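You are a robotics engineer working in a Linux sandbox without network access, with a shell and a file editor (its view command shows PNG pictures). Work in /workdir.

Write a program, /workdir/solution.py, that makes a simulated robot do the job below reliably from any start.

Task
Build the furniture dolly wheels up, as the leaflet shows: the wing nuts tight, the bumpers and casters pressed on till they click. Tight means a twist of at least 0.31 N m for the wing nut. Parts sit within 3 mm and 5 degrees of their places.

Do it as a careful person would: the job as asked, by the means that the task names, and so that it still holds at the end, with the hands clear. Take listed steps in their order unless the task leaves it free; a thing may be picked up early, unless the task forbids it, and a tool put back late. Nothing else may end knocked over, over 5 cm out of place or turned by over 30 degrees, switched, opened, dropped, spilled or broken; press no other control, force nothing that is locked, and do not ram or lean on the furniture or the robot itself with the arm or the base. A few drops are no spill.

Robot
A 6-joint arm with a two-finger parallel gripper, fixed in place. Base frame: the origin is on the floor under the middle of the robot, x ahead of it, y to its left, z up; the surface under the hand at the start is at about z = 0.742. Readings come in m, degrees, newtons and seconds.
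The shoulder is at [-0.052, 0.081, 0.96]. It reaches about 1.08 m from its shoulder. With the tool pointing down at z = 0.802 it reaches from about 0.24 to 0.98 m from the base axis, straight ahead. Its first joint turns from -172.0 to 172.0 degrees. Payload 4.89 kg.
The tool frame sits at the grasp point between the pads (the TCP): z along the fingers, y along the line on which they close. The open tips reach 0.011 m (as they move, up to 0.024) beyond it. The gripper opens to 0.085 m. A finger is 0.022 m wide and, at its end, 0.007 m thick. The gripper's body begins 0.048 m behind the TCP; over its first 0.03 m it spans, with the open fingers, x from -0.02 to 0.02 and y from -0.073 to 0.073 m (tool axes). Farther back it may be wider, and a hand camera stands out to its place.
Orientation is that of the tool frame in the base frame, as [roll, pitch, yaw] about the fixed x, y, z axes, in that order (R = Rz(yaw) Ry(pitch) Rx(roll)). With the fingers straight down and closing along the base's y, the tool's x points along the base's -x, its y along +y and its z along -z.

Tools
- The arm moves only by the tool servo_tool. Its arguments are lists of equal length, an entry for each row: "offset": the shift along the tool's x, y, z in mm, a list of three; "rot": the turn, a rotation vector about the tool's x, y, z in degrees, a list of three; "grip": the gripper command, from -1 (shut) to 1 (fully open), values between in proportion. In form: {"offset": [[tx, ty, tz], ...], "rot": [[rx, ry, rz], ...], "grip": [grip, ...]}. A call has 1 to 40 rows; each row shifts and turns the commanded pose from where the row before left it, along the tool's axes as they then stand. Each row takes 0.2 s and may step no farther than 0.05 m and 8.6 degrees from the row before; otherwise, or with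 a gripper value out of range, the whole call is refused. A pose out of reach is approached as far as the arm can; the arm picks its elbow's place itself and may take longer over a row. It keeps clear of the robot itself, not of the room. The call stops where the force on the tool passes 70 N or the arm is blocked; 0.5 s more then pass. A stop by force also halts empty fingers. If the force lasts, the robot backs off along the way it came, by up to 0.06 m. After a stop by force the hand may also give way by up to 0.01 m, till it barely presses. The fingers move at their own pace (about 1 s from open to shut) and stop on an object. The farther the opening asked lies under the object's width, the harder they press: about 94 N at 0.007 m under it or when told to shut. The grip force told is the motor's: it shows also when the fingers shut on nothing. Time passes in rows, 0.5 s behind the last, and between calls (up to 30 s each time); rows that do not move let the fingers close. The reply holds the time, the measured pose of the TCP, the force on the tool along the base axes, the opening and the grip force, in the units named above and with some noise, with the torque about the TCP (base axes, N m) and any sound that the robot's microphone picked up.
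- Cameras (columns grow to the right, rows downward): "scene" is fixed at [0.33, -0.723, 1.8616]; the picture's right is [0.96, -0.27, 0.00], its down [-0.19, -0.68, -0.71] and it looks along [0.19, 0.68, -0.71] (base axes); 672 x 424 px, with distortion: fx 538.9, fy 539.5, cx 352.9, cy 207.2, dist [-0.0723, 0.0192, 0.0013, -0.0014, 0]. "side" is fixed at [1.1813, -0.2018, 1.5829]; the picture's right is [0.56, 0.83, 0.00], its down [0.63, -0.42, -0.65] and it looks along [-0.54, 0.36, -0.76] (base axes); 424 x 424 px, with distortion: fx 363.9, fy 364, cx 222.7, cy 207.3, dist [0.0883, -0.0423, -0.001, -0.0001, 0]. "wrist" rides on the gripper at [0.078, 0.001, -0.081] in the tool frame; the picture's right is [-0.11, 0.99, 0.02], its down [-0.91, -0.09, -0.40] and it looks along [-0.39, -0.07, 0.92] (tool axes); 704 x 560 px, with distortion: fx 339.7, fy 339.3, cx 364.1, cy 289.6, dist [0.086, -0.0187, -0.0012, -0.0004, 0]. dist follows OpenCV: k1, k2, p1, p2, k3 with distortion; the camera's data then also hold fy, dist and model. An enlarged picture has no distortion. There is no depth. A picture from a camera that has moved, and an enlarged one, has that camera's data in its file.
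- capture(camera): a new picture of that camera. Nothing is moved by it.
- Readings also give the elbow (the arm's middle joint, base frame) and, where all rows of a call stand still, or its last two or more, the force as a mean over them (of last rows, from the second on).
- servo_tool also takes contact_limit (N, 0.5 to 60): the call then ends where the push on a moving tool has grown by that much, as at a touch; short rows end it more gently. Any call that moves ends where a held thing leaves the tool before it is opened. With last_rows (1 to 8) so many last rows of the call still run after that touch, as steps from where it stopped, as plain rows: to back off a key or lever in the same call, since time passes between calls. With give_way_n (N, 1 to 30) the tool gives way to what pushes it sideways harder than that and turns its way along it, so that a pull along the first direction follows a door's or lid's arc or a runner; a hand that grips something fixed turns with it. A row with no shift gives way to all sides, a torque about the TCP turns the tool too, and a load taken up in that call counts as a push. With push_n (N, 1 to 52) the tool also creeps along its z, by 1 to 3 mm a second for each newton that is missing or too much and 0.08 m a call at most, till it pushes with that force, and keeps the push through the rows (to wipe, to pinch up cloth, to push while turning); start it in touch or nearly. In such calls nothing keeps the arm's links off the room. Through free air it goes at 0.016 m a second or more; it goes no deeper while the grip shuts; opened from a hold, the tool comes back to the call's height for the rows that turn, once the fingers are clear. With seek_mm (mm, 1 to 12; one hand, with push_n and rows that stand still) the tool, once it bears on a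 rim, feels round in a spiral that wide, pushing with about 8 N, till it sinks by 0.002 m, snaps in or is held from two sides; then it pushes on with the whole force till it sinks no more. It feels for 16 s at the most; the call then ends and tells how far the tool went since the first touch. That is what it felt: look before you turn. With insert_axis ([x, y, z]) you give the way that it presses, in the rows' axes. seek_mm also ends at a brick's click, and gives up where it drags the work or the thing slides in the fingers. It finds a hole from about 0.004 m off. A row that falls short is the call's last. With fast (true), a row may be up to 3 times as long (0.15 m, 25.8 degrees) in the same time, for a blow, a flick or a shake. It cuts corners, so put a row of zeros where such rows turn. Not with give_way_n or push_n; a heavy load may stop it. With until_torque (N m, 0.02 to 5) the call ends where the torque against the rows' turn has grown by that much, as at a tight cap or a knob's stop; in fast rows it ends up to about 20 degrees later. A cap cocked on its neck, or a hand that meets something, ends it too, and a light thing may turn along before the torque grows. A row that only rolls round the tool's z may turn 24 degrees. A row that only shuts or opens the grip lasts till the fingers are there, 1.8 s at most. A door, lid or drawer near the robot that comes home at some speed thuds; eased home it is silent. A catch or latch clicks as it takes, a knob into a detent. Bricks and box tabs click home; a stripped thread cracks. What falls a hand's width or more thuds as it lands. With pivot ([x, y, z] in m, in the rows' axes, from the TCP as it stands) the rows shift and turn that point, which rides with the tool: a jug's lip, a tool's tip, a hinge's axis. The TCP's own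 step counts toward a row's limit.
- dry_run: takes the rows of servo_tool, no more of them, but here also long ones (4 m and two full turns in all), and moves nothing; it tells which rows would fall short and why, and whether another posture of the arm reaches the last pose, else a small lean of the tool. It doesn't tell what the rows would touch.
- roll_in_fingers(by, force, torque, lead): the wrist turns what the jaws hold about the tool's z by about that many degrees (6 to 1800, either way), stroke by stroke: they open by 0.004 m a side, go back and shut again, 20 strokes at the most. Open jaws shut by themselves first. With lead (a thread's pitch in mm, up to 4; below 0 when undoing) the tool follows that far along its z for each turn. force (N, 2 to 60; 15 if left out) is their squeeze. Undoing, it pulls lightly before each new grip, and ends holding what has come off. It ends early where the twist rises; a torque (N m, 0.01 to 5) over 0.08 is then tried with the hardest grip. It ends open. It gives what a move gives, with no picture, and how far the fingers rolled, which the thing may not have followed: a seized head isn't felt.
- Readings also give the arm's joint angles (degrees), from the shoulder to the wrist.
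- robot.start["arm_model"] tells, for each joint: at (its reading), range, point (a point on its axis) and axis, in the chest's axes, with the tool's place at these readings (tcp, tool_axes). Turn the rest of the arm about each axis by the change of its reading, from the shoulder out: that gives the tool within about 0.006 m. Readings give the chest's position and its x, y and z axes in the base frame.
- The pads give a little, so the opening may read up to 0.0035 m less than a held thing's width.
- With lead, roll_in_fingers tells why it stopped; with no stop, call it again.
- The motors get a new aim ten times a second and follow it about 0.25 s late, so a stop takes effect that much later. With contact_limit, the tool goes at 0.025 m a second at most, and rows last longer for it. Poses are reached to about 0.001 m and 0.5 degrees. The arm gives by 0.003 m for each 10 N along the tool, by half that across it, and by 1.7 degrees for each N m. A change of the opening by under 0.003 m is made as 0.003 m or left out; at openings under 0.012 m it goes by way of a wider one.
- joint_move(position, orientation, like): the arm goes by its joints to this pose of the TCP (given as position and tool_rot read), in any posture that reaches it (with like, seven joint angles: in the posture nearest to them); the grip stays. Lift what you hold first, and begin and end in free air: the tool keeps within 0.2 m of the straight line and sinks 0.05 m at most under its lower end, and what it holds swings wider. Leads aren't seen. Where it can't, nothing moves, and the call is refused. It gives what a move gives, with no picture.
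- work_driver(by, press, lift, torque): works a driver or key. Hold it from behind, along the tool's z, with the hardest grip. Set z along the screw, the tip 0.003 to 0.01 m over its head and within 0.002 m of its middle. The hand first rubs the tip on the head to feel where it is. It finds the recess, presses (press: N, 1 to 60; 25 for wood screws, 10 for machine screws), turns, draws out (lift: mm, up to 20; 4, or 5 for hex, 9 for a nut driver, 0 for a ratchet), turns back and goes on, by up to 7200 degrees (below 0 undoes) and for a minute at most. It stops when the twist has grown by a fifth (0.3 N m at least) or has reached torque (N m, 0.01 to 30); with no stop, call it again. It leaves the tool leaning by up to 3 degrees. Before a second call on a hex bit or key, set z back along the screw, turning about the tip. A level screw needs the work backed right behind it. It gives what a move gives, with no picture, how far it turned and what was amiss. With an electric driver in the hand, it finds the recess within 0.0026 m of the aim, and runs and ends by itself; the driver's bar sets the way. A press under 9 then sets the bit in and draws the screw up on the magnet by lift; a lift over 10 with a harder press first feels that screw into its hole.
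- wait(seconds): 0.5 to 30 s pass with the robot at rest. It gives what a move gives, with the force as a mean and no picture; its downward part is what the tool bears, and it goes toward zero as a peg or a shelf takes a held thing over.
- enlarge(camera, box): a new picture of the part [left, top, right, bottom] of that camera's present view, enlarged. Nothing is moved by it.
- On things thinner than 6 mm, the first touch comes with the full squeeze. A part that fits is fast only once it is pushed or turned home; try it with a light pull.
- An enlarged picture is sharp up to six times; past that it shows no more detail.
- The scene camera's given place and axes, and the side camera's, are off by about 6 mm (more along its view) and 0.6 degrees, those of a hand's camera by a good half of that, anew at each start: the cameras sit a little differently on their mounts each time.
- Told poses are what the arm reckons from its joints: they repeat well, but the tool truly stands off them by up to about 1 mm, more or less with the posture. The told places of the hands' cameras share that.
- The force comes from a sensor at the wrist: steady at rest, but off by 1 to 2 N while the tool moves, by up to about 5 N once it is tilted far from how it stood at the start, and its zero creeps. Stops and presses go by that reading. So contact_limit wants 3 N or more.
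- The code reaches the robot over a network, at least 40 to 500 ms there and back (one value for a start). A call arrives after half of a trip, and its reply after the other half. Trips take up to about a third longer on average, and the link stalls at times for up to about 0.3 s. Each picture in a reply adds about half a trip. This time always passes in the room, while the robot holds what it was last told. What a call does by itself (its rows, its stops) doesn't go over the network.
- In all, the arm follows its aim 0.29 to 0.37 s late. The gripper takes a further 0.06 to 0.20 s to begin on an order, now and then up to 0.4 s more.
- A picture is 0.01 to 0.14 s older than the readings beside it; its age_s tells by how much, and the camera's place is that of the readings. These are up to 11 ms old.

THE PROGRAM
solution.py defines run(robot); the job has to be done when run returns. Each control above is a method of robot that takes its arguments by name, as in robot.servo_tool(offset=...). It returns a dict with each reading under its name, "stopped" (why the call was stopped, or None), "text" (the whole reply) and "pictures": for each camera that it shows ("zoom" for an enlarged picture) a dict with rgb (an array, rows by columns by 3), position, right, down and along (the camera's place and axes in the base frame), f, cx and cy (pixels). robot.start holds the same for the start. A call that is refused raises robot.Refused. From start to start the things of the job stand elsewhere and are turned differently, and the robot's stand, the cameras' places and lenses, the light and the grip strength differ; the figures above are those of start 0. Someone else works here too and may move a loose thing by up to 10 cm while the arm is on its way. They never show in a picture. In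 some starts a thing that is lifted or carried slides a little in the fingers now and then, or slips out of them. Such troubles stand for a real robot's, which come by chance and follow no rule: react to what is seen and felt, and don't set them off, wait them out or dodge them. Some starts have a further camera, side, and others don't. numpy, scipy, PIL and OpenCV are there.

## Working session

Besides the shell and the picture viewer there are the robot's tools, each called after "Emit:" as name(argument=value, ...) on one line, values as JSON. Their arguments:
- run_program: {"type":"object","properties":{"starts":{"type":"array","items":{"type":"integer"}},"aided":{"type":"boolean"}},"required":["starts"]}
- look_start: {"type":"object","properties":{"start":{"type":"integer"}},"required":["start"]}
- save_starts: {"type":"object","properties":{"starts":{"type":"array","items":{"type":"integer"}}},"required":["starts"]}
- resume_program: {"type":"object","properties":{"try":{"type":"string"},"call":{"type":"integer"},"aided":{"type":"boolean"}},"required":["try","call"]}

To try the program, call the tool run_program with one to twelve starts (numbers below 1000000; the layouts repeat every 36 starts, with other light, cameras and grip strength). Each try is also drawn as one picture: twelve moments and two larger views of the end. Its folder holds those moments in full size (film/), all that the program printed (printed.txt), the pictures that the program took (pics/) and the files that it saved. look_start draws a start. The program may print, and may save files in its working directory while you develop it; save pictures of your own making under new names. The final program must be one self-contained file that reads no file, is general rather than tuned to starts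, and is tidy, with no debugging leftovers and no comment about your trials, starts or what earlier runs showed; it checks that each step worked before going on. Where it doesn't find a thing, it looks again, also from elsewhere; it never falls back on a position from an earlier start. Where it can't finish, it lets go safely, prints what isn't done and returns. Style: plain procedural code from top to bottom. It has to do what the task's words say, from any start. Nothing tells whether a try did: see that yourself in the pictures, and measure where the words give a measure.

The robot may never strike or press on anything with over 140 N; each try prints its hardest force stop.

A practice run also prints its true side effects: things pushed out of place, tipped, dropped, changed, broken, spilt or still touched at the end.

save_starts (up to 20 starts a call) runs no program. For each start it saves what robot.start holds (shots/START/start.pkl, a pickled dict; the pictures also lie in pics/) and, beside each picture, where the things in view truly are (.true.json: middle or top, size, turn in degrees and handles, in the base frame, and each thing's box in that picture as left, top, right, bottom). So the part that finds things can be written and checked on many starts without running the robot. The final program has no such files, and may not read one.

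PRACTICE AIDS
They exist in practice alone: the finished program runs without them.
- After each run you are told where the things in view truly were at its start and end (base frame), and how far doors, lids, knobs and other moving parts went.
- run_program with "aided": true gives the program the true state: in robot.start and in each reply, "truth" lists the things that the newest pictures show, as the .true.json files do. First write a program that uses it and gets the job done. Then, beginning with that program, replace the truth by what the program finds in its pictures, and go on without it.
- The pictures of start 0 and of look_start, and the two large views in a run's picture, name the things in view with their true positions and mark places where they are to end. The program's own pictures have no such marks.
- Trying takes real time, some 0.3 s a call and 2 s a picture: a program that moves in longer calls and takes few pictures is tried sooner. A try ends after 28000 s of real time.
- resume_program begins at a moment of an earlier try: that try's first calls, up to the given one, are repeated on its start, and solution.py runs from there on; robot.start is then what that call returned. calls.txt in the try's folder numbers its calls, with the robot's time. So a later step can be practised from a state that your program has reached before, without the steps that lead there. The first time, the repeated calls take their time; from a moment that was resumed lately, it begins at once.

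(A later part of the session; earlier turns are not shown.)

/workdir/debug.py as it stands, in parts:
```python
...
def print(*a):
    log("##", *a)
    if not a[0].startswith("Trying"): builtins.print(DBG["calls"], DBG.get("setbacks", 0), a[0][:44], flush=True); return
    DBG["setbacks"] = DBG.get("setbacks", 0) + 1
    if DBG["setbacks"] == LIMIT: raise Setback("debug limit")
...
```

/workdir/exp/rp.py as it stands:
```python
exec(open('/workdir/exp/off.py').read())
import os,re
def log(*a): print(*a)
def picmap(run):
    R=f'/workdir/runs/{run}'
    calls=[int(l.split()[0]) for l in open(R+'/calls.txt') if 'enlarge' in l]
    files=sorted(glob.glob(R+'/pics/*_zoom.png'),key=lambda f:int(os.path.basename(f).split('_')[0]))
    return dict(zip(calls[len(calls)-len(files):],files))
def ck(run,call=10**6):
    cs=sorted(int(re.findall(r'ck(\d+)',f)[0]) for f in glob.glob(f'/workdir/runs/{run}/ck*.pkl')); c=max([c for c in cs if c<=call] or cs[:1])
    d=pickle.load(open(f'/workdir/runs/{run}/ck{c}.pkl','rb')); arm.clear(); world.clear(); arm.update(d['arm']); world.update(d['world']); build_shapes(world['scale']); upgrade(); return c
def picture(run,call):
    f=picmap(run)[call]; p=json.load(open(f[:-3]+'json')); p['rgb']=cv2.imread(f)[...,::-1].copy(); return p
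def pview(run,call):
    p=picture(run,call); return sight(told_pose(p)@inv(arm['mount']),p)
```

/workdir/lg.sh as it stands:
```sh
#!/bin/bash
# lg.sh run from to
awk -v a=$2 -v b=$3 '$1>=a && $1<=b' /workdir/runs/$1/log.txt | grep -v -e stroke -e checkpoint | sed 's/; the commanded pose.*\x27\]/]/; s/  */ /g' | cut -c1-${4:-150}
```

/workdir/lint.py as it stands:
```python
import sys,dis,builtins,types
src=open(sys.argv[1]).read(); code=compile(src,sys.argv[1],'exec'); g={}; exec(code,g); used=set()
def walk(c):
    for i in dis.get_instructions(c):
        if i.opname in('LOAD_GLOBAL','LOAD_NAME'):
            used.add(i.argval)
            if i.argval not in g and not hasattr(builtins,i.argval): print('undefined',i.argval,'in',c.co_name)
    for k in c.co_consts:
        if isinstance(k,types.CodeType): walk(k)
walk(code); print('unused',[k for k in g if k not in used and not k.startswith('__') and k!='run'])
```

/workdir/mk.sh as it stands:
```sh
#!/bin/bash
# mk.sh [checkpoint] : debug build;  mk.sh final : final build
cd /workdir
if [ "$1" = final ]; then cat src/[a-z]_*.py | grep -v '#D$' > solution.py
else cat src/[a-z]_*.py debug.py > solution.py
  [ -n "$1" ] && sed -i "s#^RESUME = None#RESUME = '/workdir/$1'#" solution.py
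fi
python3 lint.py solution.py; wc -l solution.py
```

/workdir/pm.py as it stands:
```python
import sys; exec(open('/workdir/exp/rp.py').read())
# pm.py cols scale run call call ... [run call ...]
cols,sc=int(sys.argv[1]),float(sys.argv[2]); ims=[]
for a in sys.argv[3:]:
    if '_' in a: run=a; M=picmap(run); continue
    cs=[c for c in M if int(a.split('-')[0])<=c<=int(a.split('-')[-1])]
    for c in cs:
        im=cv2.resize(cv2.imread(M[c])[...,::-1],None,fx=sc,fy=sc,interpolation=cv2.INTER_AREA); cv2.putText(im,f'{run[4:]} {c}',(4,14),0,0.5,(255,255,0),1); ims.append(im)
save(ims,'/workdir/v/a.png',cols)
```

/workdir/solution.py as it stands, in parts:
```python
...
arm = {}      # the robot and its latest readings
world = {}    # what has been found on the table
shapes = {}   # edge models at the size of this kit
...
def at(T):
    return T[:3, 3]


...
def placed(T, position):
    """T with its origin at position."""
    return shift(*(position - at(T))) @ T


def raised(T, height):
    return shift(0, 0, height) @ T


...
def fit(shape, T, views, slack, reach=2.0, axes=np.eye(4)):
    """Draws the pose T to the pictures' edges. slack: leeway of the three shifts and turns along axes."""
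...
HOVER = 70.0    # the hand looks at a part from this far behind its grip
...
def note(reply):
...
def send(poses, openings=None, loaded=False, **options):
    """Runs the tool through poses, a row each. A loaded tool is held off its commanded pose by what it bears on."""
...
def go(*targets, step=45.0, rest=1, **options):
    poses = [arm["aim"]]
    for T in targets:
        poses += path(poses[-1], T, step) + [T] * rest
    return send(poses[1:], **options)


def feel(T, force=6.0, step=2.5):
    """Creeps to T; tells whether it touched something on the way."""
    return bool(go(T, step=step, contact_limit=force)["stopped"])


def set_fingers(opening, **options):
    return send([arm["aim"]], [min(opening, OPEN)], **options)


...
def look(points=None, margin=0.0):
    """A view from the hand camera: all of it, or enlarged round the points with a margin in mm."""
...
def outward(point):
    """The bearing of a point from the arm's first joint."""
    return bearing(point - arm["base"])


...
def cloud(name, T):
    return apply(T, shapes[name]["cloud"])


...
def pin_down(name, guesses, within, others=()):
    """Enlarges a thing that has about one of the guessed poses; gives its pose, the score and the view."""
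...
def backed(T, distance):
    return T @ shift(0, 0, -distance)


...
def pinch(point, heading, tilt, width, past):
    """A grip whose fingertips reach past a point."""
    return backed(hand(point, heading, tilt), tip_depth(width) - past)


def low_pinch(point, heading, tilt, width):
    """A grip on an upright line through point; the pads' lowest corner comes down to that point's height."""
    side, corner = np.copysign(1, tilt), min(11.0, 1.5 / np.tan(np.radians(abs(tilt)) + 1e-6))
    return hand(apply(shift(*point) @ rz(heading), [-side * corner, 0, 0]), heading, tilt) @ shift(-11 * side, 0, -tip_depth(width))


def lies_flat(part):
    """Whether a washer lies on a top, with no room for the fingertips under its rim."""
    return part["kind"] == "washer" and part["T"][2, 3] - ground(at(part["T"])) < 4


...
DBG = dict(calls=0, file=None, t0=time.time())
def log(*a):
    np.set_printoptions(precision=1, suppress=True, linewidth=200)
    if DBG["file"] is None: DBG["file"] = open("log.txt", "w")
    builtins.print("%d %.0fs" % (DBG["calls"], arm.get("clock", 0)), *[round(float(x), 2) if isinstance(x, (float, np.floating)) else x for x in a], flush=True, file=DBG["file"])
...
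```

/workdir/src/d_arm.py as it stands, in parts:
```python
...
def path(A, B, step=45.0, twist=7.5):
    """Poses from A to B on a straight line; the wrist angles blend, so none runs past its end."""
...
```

```bash
cd /workdir && ./lg.sh 031_start4 426 468 140 | grep -v -e deck -e lead; echo; ./lg.sh 031_start7 484 566 130 | grep -e plan -e gripped -e '##' -e "!" -e "check grip" -e "in hand"; echo; ./lg.sh 031_start15 672 692 250 | grep -e plan -e '!'; python3 pm.py 6 0.27 031_start4 438 440 455 457 462 464 031_start7 494 496 540 542 563 565
```

```text
426 436s on seat washer [ 5.1 3.3 -0. ] [-0. -0. 0.] 0.49
426 436s ## Trying again: the washer is not on its place.
435 441s found washer [315.4 -15.6 8. ] 1.0 1.0
435 441s plan washer [315. -16. 8.] 30.13 5.56 6.16 [ -1. 11. -17. 58.] [23. 20. 0. -0.]
438 447s confirm washer [ 0.1 -0.3 0. ] [-0. -0. 0.] 0.63
440 448s confirm washer [ 0.1 -0.5 0. ] [-0. 0. -0.] 0.41
440 448s ## Trying again: the washer is not where it was seen.
449 458s found washer [315.6 -15.7 8. ] 1.0 1.0
449 458s plan washer [316. -16. 8.] 30.13 5.71 6.9 [ -1. 11. -17. -122.] [ 23. -20. -0. -0.]
452 465s confirm washer [0.1 0.4 0. ] [0. 0. 0.] 1.0
454 466s confirm washer [-0.2 -0. 0. ] [ 0. 0. -0.] 1.0
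459 474s gripped washer 26.4 30.13 6.4 [ 1.2 -0.3 -0.1]
460 474s in hand [ 2.1 -1.3 0. ] [0. 0. 0.] [ 0.1 -0.1 0.5] [ 0.3 0.1 -0. ] 0.97
462 476s check grip [-4.3 0.9 16.1] [-0.2 9.7 0.3] 0.76 28.1 0
464 481s check grip [ 1.5 -0.9 -9.5] [ -1. -20.1 1.4] 0.34 28.1 0
464 481s ## Trying again: the washer slipped out of the fingers.

484 612s plan washer [50. 18. 17.] 27.72 6.31 6.4 [46. 8. -0. 1.] [54. 8. 0. -1.]
494 628s gripped washer 24.8 27.72 1.6 [0.6 0.1 0.1]
495 628s in hand [0.7 0.3 0. ] [ 0. -0. -0.] [-0.2 -0.2 0.3] [ 0.2 -0.1 -0. ] 0.97
496 629s ! ['stopped in row 3: the held thing left the tool] [347.5 493.9 801.9] [-0.3 0. -0.8]
496 629s ## Trying again: the washer slipped out of the fingers.
504 638s plan washer [50. 18. 17.] 27.72 3.4 7.5 [ 46. -36. 1. 1.] [ 55. -36. -0. -0.]
509 645s ## Trying again: there is no room for the fingers.
511 650s plan washer [50. 18. 17.] 27.72 4.8 9.31 [ 44. -19. 5. -167.] [55. 20. -2. 5.]
521 668s gripped washer 23.7 27.72 9.9 [0.8 0.7 0.4]
521 668s ## Trying again: the fingers did not shut on the washer.
529 680s plan washer [50. 18. 17.] 27.72 1.98 11.8 [ 52. 34. -13. -162.] [ 54. -36. 2. 3.]
539 700s gripped washer 24.4 27.72 0.0 [-1.4 -0.1 -0.6]
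540 700s in hand [-0.3 0.5 0. ] [-0. -0. -0.] [0.5 0.3 0.4] [-0.2 0.1 0.1] 0.22
542 701s check grip [-0.7 -0.1 2.6] [ 0. -0.6 0. ] 0.25 24.4 0
542 701s ## Trying again: the washer slipped out of the fingers.
550 714s plan washer [50. 22. 17.] 27.72 1.12 15.75 [47. 8. -2. 17.] [55. 8. -1. 5.]
560 729s ! ['stopped in row 1: the held thing left the tool] [349.2 497.8 780. ] [-1.6 -1.1 10. ]
560 729s gripped washer 24.4 27.72 0.0 [-0.2 0.4 0.8]
561 729s in hand [ 1. -0. 0.] [ 0. -0. 0.] [-0.4 -0.2 0.6] [ 1.6 -0.5 -0.2] 0.98
563 731s check grip [ 7.3 0.3 15. ] [ 0.2 6.8 -0.3] 0.92 24.4 0
565 734s check grip [12.1 0.1 6.4] [-1.3 21.5 -1.8] 0.25 24.4 0
565 734s ## Trying again: the washer slipped out of the fingers.

682 1059s plan nut [ 468. -130. 9.] 41.11 6.43 26.19 [-41. -8. -34. -76.] False
689 1081s ! ['stopped in row 1: the held thing left the tool] [ 624.1 -486.8 769.7] [-0.6 1.3 2.9]
```

View /workdir/v/a.png

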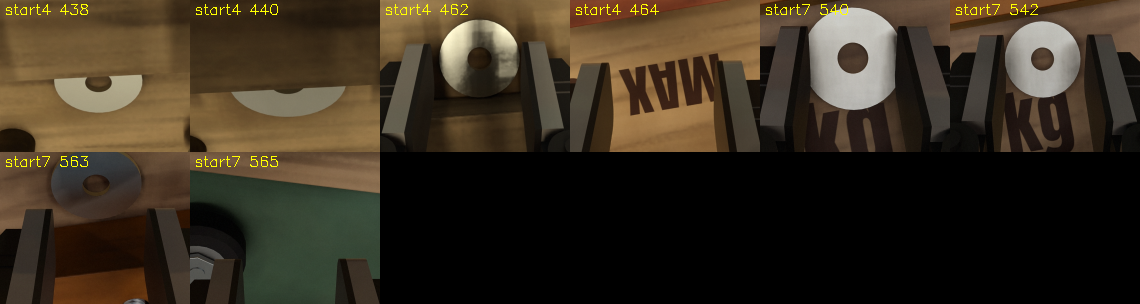

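```bash
cd /workdir && ./mk.sh runs/028_start8/ck558.pkl && cat > exp/w2.py <<'EOF'

def build():
    note(arm["robot"].start); arm.update(aim=arm["T"], opening=40)
    part = [p for p in world["loose"] if lies_flat(p)][0]
    width = 30 * world["scale"]; home = at(part["T"]).copy()
    def GG(tilt, P=None):
        p = at(part["T"]) if P is None else P
        return low_pinch(p, outward(home) + DBG["h"], tilt, width) if tilt else pinch(p, outward(home) + DBG["h"], 0, width, 0)
    for DBG["h"], tilt, down, steps in TRIALS:
        try:
            set_fingers(width + 7)
            go(backed(GG(0), HOVER))
            T, sc, _ = pin_down("washer", [part["T"]], 40); part["T"] = T
            G = GG(tilt); rec = []
            def snap():
                rec.append("%.1f/%.0f/%.0f" % (arm["gap"] - width, arm["squeeze"], arm["force"][2]))
                if PICS: look(cloud("washer", part["T"]), 7)
            go(raised(G, 40), raised(G, 6))
            feel(raised(G, -5), 4, 1.5)
            base = arm["aim"]
            send([raised(base, -down)] * 3, loaded=True)
            for st in steps: set_fingers(width + st, loaded=True); snap()
            for up in (1, 4) if PICS else ():
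                send([raised(base, up)] * 3, loaded=True); snap()
            go(raised(G, 22), rest=4, loaded=True, step=15)
            go(raised(GG(tilt, home), 10), rest=3, loaded=True)
            T = arm["T"] @ inv(G) @ part["T"]
            view = look(cloud("washer", T), 8)
            sc = fit(shapes["washer"], T, [view], (2, 2, 1, 3, 3, 0), 3)[1]
            log("TRIAL", DBG["h"], tilt, down, steps, *rec, "|", arm["gap"] - width, arm["squeeze"], sc)
            go(raised(GG(tilt, home), 1.5), rest=1, loaded=True)
            set_fingers(width + 7, loaded=True)
            go(raised(GG(tilt, home), 50))
            if sc > 0.7: part["T"] = placed(part["T"], home)
        except Setback as e:
            log("setback", e)
EOF
cat exp/w2.py >> solution.py; cat >> solution.py <<'EOF'
PICS = True
TRIALS = [(0, 42, 4, (0, -4.5)), (0, 42, 4, (1, -3.2)), (0, 42, 4, (2, -2.2)), (10, 42, 4, (1, -3.2)), (20, 42, 4, (1, -3.2)), (-10, 42, 4, (1, -3.2))]
EOF
```

```text
unused []
1910 solution.py
```

Emit:
resume_program(try="029_start8", call=921)

```text
start 8: the program ran to its end; ended at 1343 s after 123 calls; force stops 0; side effects: none; picture: runs/032_start8/film.png
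truly, at the start (base frame, m): caster batten middle [0.534, 0.538, 0.754], turned 26.0 degrees; caster batten middle [0.663, 0.74, 0.754], turned -147.0 degrees; washer middle [0.733, -0.018, 0.762], turned 123.0 degrees; washer middle [0.802, 0.024, 0.762], turned 123.0 degrees; washer middle [0.871, 0.065, 0.762], turned 137.0 degrees; washer middle [0.941, 0.108, 0.762], turned -39.0 degrees; corner bumper middle [0.454, 0.583, 0.749], turned -41.0 degrees; wing nut middle [0.628, 0.079, 0.752], turned 82.0 degrees; caster middle [1.022, 0.212, 0.757], turned 67.0 degrees; corner bumper middle [0.416, 0.786, 0.749], turned 60.0 degrees; wing nut middle [0.894, -0.02, 0.76], turned 46.0 degrees; caster middle [0.764, 0.087, 0.779], turned -59.0 degrees; corner bumper middle [0.359, 0.627, 0.749], turned 2.0 degrees; wing nut middle [0.665, -0.04, 0.752], turned -67.0 degrees; caster middle [0.817, 0.424, 0.757], turned 17.0 degrees; corner bumper middle [0.605, 0.833, 0.749], turned 131.0 degrees
truly, at the end (base frame, m): caster batten middle [0.728, 0.37, 0.772], turned -60.0 degrees; caster batten middle [0.62, 0.306, 0.772], turned 120.0 degrees; washer middle [0.703, 0.411, 0.784], turned 163.0 degrees; washer middle [0.514, 0.558, 0.742], turned 43.0 degrees; washer middle [0.871, 0.065, 0.762], turned 137.0 degrees; washer middle [0.941, 0.108, 0.762], turned -39.0 degrees; corner bumper middle [0.86, 0.242, 0.767], turned -81.0 degrees; wing nut middle [0.628, 0.079, 0.752], turned 82.0 degrees; caster middle [1.022, 0.212, 0.757], turned 67.0 degrees; corner bumper middle [0.667, 0.128, 0.767], turned -1.0 degrees; wing nut middle [0.894, -0.02, 0.76], turned 46.0 degrees; caster middle [0.764, 0.087, 0.779], turned -59.0 degrees; corner bumper middle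 [0.487, 0.435, 0.767], turned 115.0 degrees; wing nut middle [0.665, -0.04, 0.752], turned -67.0 degrees; caster middle [0.817, 0.424, 0.757], turned 17.0 degrees; corner bumper middle [0.68, 0.548, 0.767], turned 144.0 degrees
681 0 Not done: 3 x washer, 4 x nut, 4 x caster.
```

```bash
cd /workdir && grep -e TRIAL -e setback runs/032_start8/log.txt | cut -d' ' -f4-; python3 - <<'EOF'
import cv2,glob,numpy as np,os
fs=sorted(glob.glob('/workdir/runs/032_start8/pics/*_zoom.png'),key=lambda f:int(os.path.basename(f).split('_')[0])); print(len(fs))
rows=[np.hstack([cv2.resize(cv2.imread(fs[6*t+k])[130:430],None,fx=.42,fy=.42,interpolation=cv2.INTER_AREA) for k in (1,2,3,4)]) for t in range(6)]
cv2.imwrite('/workdir/v/a.png',np.vstack(rows))
EOF
```

```text
0 42 4 (0, -4.5) -0.6/1/11 -1.8/19/12 -6.0/0/3 -6.0/0/1 | -5.98 0.0 0.19
0 42 4 (1, -3.2) 0.6/0/10 -1.8/11/10 -4.2/0/2 -4.2/0/1 | -4.18 0.0 0.2
0 42 4 (2, -2.2) 0.9/0/10 -1.5/7/9 -3.0/0/2 -3.0/0/1 | -2.98 0.0 0.23
10 42 4 (1, -3.2) -1.8/13/12 -1.8/15/12 -1.8/14/2 -1.8/14/1 | -1.78 13.9 1.0
20 42 4 (1, -3.2) 0.9/0/8 -3.0/0/8 -3.0/0/2 -3.0/0/1 | -2.98 0.1 0.07
-10 42 4 (1, -3.2) -1.2/0/11 -4.8/4/12 -5.1/2/2 -2.7/0/1 | -2.68 0.1 0.09
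36
```

View /workdir/v/a.png

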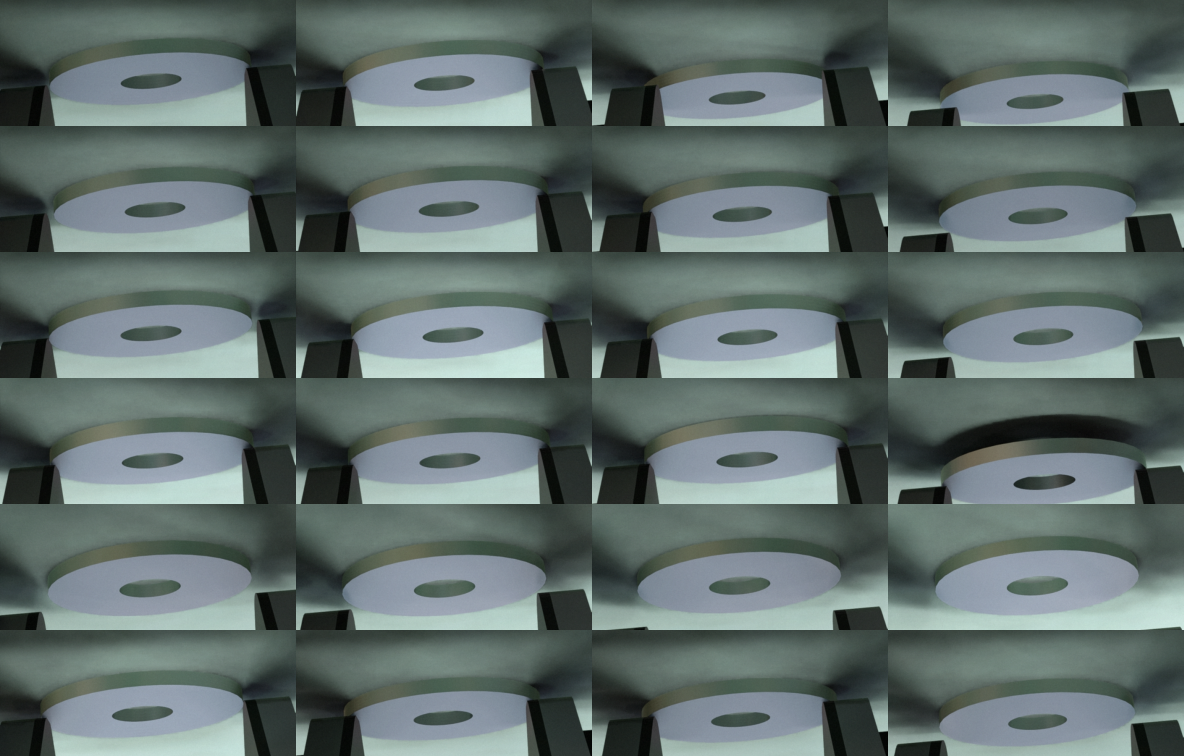

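```bash
cd /workdir && ls && wc -l src/* && cat mk.sh && cat ed.py && cat lg.sh sb.sh && ls runs | tail -30
```

```text
debug.py
ed.py
exp
lg.sh
lint.py
mk.sh
mont.py
pics
pm.py
runs
sb.sh
shots
solution.py
src
src_021
start0
v
   98 src/a_head.py
  169 src/b_models.py
  194 src/c_vision.py
  173 src/d_arm.py
   88 src/e_deck.py
  353 src/f_survey.py
  254 src/g_plan.py
  380 src/h_work.py
  133 src/i_main.py
 1842 total
#!/bin/bash
# mk.sh [checkpoint] : debug build;  mk.sh final : final build
cd /workdir
if [ "$1" = final ]; then cat src/[a-z]_*.py | grep -v '#D$' > solution.py
else cat src/[a-z]_*.py debug.py > solution.py
  [ -n "$1" ] && sed -i "s#^RESUME = None#RESUME = '/workdir/$1'#" solution.py
fi
python3 lint.py solution.py; wc -l solution.py
import glob
def sub(old,new):
    hits=[f for f in sorted(glob.glob('/workdir/src/*.py')) if old in open(f).read()]
    assert len(hits)==1 and open(hits[0]).read().count(old)==1,(hits,old)
    s=open(hits[0]).read(); open(hits[0],'w').write(s.replace(old,new))
def func(name,new):
    import re
    for f in sorted(glob.glob('/workdir/src/*.py')):
        s=open(f).read(); m=re.search(r'^def %s\(.*?(?=\n\n\n|\n*\Z)'%name,s,re.S|re.M)
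        if m:
            t=s[:m.start()]+new.strip('\n')+s[m.end():]
            open(f,'w').write(re.sub(r'\n{4,}','\n\n\n',t).rstrip('\n')+'\n'); return
    raise KeyError(name)
#!/bin/bash
# lg.sh run from to
awk -v a=$2 -v b=$3 '$1>=a && $1<=b' /workdir/runs/$1/log.txt | grep -v -e stroke -e checkpoint | sed 's/; the commanded pose.*\x27\]/]/; s/  */ /g' | cut -c1-${4:-150}
#!/bin/bash
# sb.sh batch : setbacks of each run, short
for r in /workdir/runs/$1_*; do echo -n "$(basename $r): "; grep -h '##' $r/log.txt | grep -v "not on its place" | sed -E 's/ [0-9]+s ## (Trying again: )?(the )?/ /; s/ out of the fingers//; s/forced drop/FD/; s/is not where it was seen/moved/; s/fingers did not shut on the/noshut/; s/\.$//' | tr '\n' ';' | cut -c1-${2:-700}; echo; done
021_start14
021_start15
021_start16
021_start17
021_start18
021_start3
021_start5
021_start6
021_start8
021_start9
023_start14
024_start14
025_start14
026_start14
027_start11
027_start15
027_start2
027_start3
027_start7
027_start8
028_start8
029_start8
030_start8
031_start0
031_start13
031_start15
031_start2
031_start4
031_start7
032_start8
```

```bash
cd /workdir && cat src/a_head.py src/b_models.py
```

```text
"""Builds the furniture dolly wheels up: bumpers, battens, washers, wing nuts, casters.

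Lengths are in mm, angles in degrees, poses are 4 x 4 matrices in the base frame.
Everything is located by fitting edge models of the parts to pictures of the hand camera.
"""
import itertools

import cv2
import numpy as np
from numpy.linalg import inv, norm
from scipy.spatial import KDTree
from scipy.spatial.transform import Rotation

UP = np.array([0.0, 0.0, 1.0])
TABLE_ABOUT = 742.0   # the height that the task names; the true one is measured
TIGHT = 0.31          # N m; the nuts get well over this
SURE, FAIR, LIKELY = 0.78, 0.72, 0.52     # shares of a shape's edges that a picture has to bear out
arm = {}      # the robot and its latest readings
world = {}    # what has been found on the table
shapes = {}   # edge models at the size of this kit


class Setback(Exception):
    """A step did not go as planned."""


# ---------------------------------------------------------------- geometry

def shift(x, y, z):
    T = np.eye(4)
    T[:3, 3] = x, y, z
    return T


def turn(vector):
    T = np.eye(4)
    T[:3, :3] = cv2.Rodrigues(np.radians(np.array(vector, float)))[0]
    return T


def rx(angle):
    return turn([angle, 0, 0])


def ry(angle):
    return turn([0, angle, 0])


def rz(angle):
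    return turn([0, 0, angle])


def at(T):
    return T[:3, 3]


def apply(T, points):
    return np.asarray(points, float) @ T[:3, :3].T + T[:3, 3]


def placed(T, position):
    """T with its origin at position."""
    return shift(*(position - at(T))) @ T


def raised(T, height):
    return shift(0, 0, height) @ T


def turned(T, vector, pivot):
    """T turned by a rotation vector about a point."""
    return shift(*pivot) @ turn(vector) @ shift(*-np.asarray(pivot)) @ T


def rotvec(T):
    return Rotation.from_matrix(T[:3, :3]).as_rotvec(degrees=True)


def unit(v):
    return v / (norm(v, axis=-1, keepdims=True) + 1e-12)


def bearing(v):
    return np.degrees(np.arctan2(v[1], v[0]))


def wrap(angle, period=360):
    return (angle + period / 2) % period - period / 2


def between(a, b):
    return np.degrees(np.arccos(np.clip(unit(a) @ unit(b), -1, 1)))


def apart(a, b):
    """Level distance of two points."""
    return norm((np.asarray(a)[..., :2] - np.asarray(b)[..., :2]), axis=-1)


# ---------------------------------------------------------------- edge models
# A convex solid is a stack of closed outlines. A shape holds points along the edges of its
# solids and of its holes, each with the normals of the two faces that meet there.

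def lathe(profile, T=np.eye(4), sides=40):
    a = np.arange(sides) * 2 * np.pi / sides
    unit_ring = np.c_[np.cos(a), np.sin(a)] / np.cos(np.pi / sides)
    return apply(T, [np.c_[r * unit_ring, np.full(sides, z)] for r, z in profile])


def prism(outline, low, high, T=np.eye(4)):
    return apply(T, [[(x, y, z) for x, y in outline] for z in (low, high)])


def block(x0, x1, y0, y1, z0, z1):
    return prism([(x0, y0), (x1, y0), (x1, y1), (x0, y1)], z0, z1)


def hole(radius, T):
    """A circle on the face that looks along the z of T."""
    return lathe([(radius, 0)], T)[0], T[:3, 2]


def skin(stack, spacing):
    """Points all over a solid's faces."""
    rings = [np.broadcast_to(stack[0].mean(0), stack[0].shape), *stack, np.broadcast_to(stack[-1].mean(0), stack[0].shape)]
    points = []
    for a, b in zip(rings, rings[1:]):
        layers = np.linspace(a, b, int(norm(b - a, axis=1).max() / spacing) + 2)
        for here, ahead in zip(layers.swapaxes(0, 1), np.roll(layers, -1, 1).swapaxes(0, 1)):
            points.append(np.linspace(here, ahead, int(norm(ahead - here, axis=1).max() / spacing) + 2).reshape(-1, 3))
    return np.vstack(points)


def make_shape(solids, holes=(), scale=1.0, spacing=2.5, middle=None):
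    """solids: (stack of outlines, weight of each outline's edge); holes count fully."""
    edges, planes = [], []
    for stack, weights in solids:
        stack = stack * scale
        weights = np.broadcast_to(weights, len(stack))
        ahead = np.roll(stack, -1, axis=1)
        walls = unit(np.cross(ahead[:-1] - stack[:-1], stack[1:] - stack[:-1]))
        cap = np.broadcast_to(unit(np.cross(stack[0], ahead[0]).sum(0)), (1,) + stack.shape[1:])
        normals = np.concatenate([cap, walls, cap])
        corners = np.concatenate([stack[:1], stack])
        normals = normals * np.sign(((corners - stack.mean(axis=(0, 1))) * normals).sum(2, keepdims=True))
        faces = np.concatenate([normals, (corners * normals).sum(2, keepdims=True)], axis=2)
        planes.append(np.vstack([faces[0, :1], faces[-1, :1], faces[1:-1].reshape(-1, 4)]))
        for i, k in np.ndindex(stack.shape[:2]):
            edges.append((stack[i, k], ahead[i, k], normals[i, k], normals[i + 1, k], weights[i], False))
            if i:
                edges.append((stack[i - 1, k], stack[i, k], normals[i, k - 1], normals[i, k],
                              (weights[i - 1] + weights[i]) / 2, False))
    for ring, normal in holes:
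        edges += [(a * scale, b * scale, normal, normal, 1.0, True) for a, b in zip(ring, np.roll(ring, -1, 0))]
    rows = []
    for a, b, left, right, weight, drawn in edges:
        count = max(1, round(norm(b - a) / spacing))
        rest = np.r_[unit(b - a), left, right, weight, drawn or left @ right < 0.9]
        rows += [np.concatenate([a + (b - a) * (k + 0.5) / count, rest]) for k in range(count)]
    rows = np.array(rows)
    points = rows[:, :3]
    middle = (points.min(0) + points.max(0)) / 2 if middle is None else np.array(middle) * scale
    cloud = np.vstack([points[rows[:, 13] > 0]] + [skin(stack * scale, spacing) for stack, _ in solids])
    cloud = cloud[np.unique(np.round(cloud / max(spacing, 3.5)), axis=0, return_index=True)[1]]
    return dict(points=points, along=rows[:, 3:6], left=rows[:, 6:9], right=rows[:, 9:12], weight=rows[:, 12],
                crease=rows[:, 13] > 0, planes=planes, middle=middle, radius=norm(points - middle, axis=1).max(),
                cloud=cloud, tree=KDTree(cloud))


def joined(shape, other, T, weight):
    """A shape with another one fixed to it in pose T."""
    R = T[:3, :3].T
    added = dict(points=apply(T, other["points"]), cloud=apply(T, other["cloud"]), along=other["along"] @ R,
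                 left=other["left"] @ R, right=other["right"] @ R, weight=weight * other["weight"], crease=other["crease"])
    planes = [np.c_[faces[:, :3] @ R, faces[:, 3] + faces[:, :3] @ R @ at(T)] for faces in other["planes"]]
    return dict(shape, planes=shape["planes"] + planes, **{key: np.concatenate([shape[key], added[key]]) for key in added})


CORNERS = ((1, 1), (-1, 1), (-1, -1), (1, -1))
PIN, BOLT, SOCKET = (176, 111), (48, 62), 128     # places on the deck and along a batten
DECK_TOP, BATTEN_TOP, SOCKET_TOP, WASHER_TOP = 18, 42, 44, 44
PIN_TOP, BOLT_TOP, STEM = 32.3, 55.5, 21
AXLE = (12, 0, 40)
RACK_BOARD, RACK_POST, RACK_BAR = 8, 20, 24         # heights on the rack that holds washers and casters
RACK_HOLES, RACK_ROW = -76.5, (-120, -40, 40, 120)
PIN_PROFILE = [(4, DECK_TOP), (4, PIN_TOP - 2.5), (2.3, PIN_TOP)]
BOLT_PROFILE = [(4, DECK_TOP), (4, BOLT_TOP - 1.5), (2.75, BOLT_TOP)]
# The parts in the leaflet's order, with their places on the deck; and how far over its place each first meets it.
SEATS = {"bumper": [(x, y, DECK_TOP) for x in (PIN[0], -PIN[0]) for y in (PIN[1], -PIN[1])],
         "batten": [(0, y, DECK_TOP) for y in (BOLT[1], -BOLT[1])],
         "washer": [(x, y, BATTEN_TOP) for x in (-BOLT[0], BOLT[0]) for y in (BOLT[1], -BOLT[1])],
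         "nut": [(x, y, WASHER_TOP) for x in (-BOLT[0], BOLT[0]) for y in (BOLT[1], -BOLT[1])],
         "caster": [(x, y, SOCKET_TOP) for x in (SOCKET, -SOCKET) for y in (BOLT[1], -BOLT[1])]}
ENTRY = {"bumper": 14.3, "batten": 37.5, "washer": 13.5, "nut": 11.5, "caster": STEM}


def deck_shape(scale):
    rim = [(173 * sx + 16.9 * np.cos(a), 108 * sy + 16.9 * np.sin(a))
           for k, (sx, sy) in enumerate(CORNERS) for a in np.radians(np.arange(0, 91, 15) + 90 * k)]
    posts = [(lathe(profile, shift(x * sx, y * sy, 0), 16), (0, 0.3, 1))
             for (x, y), profile in ((PIN, PIN_PROFILE), (BOLT, BOLT_PROFILE)) for sx, sy in CORNERS]
    return make_shape([(prism(rim, 0, DECK_TOP - 0.2), (0.1, 0.5))] + posts, scale=scale, spacing=6)


def build_shapes(scale):
    """All parts of the kit keep their proportions; scale is the size of this one."""
    def add(name, solids, holes=(), spacing=2.5, middle=None):
        shapes[name] = make_shape(solids, holes, scale, spacing, middle)

    shapes["deck"] = shapes["dolly"] = deck_shape(scale)    # the dolly grows as parts are fitted
    add("pin", [(lathe(PIN_PROFILE, sides=24), (0.3, 0.3, 1))], spacing=1)
    add("bolt", [(lathe([(4, 46)] + BOLT_PROFILE[1:], sides=24), (0, 0.4, 1))], spacing=1)
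    add("bumper", [(lathe([(20, 0), (22, 3), (22, 13), (20, 16)]), (0.7, 0.4, 0.6, 1))],
        [hole(4.3, shift(0, 0, 16)), hole(5.8, rx(180))])    # its hole is countersunk underneath
    add("washer", [(lathe([(15, 0), (15, 2)]), (0.3, 1))], [hole(4.5, shift(0, 0, 2))])
    wing = [(7, 2), (17, 7), (21, 16), (18.8, 22), (13, 21.2), (7, 11.5)]
    add("nut", [(lathe([(9.5, 0), (8, 12)]), (0.3, 1))]
        + [(prism(wing, -1.75, 1.75, rz(a) @ rx(90)), 0.6) for a in (0, 180)],
        [hole(4.27, shift(0, 0, 12)), hole(4.27, rx(180))], 1.5)
    ends = [shift(side * SOCKET, 0, 26) for side in (1, -1)]
    flange = [(12.85, -2), (12, 0)]
    add("socket", [(lathe(flange, shift(0, 0, SOCKET_TOP)), (0.3, 1))], [hole(7.25, shift(0, 0, SOCKET_TOP))])
    add("batten", [(block(-150, 150, -20, 20, 0, 23.9), (0.3, 1))] + [(lathe(flange, T), (0.3, 1)) for T in ends],
        [hole(4.6, shift(side * BOLT[0], 0, 24)) for side in (1, -1)] + [hole(7.25, T) for T in ends], 4)
    fork = [(6.3, 48.7), (-13.8, 20.2), (-13.8, 9.5), (14.9, 9.5), (22.9, 40.1), (18, 48.7)]
    head = [(lathe([(11.8, 0), (16, 3.1), (16, 11.2)]), 0.5),
            (lathe([(21.9, -9.7), (24.9, -5.9), (24.9, 5.9), (21.9, 9.7)], shift(*AXLE) @ rx(90)), 1)]
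    head += [(prism(fork, side * 11, side * 13.8, rx(90)), (0.4, 1)) for side in (1, -1)]
    hubs = [hole(15, shift(*AXLE) @ rx(a) @ shift(0, 0, 9.7)) for a in (90, -90)]
    add("caster", head + [(lathe([(3.1, -STEM), (4.95, 3 - STEM), (4.95, 0)], sides=20), (1, 0.5, 0.5))], hubs,
        middle=AXLE)
    add("caster head", head, hubs)
    add("rack", [(block(-107, 92, -154, 154, 0, RACK_BOARD), (0.3, 1)), (block(-107, -47, -154, 154, 8, RACK_BAR), (0.2, 0.7))]
        + [(lathe([(7, RACK_BOARD), (7, RACK_POST)], shift(0, y, 0), 16), 0) for y in RACK_ROW],
        [hole(5.5, shift(RACK_HOLES, y, RACK_BAR)) for y in RACK_ROW], 5)
    shapes["leaflet"] = make_shape([(prism([(0, 0), (280, 0), (170, 272), (120, 272)], -218, 218, rz(90) @ rx(90)), 1)],
                                   spacing=10)


def hidden(planes, points, eye):
    """Which of the points are covered, seen from eye, by convex solids given as their planes."""
    covered = np.zeros(len(points), bool)
    for faces in planes:
        start = points @ faces[:, :3].T - faces[:, 3] + 0.2
        slope = faces[:, :3] @ eye - faces[:, 3] + 0.2 - start
        cut = -start / np.where(abs(slope) < 1e-9, 1e-9, slope)
        covered |= np.where(slope < 0, cut, 0).max(1, initial=0) < np.where(slope >= 0, cut, 1).min(1, initial=1)
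    return covered


def tip_depth(gap):
    """How far the fingertips reach beyond the TCP at this opening."""
    return np.sqrt(57 ** 2 - (gap / 2 - 6) ** 2) - 33


def finger_boxes(gap):
    """The fingers as boxes (x0, x1, y0, y1, z0, z1) in the tool frame."""
    tip, y = tip_depth(gap), gap / 2
    one = [(-11.5, 11.5, y, y + 7.5, tip - 38, tip), (-9, 9, y + 2, y + 16, tip - 38, tip - 9),
           (-15, 15, y, y + 21, tip - 62, tip - 37), (-20, 20, y + 2, y + 36, tip - 90, tip - 48)]
    return one + [(x0, x1, -y1, -y0, z0, z1) for x0, x1, y0, y1, z0, z1 in one]


def finger_planes(gap):
    """The fingers and the palm, as they screen the hand camera."""
    axes = np.array([[-1, 0, 0], [1, 0, 0], [0, -1, 0], [0, 1, 0], [0, 0, -1], [0, 0, 1]])
    return [np.c_[axes, np.array(box) * axes.sum(1) + 1.5] for box in finger_boxes(gap) + [(-38, 38, -45, 45, -90, -63)]]
```

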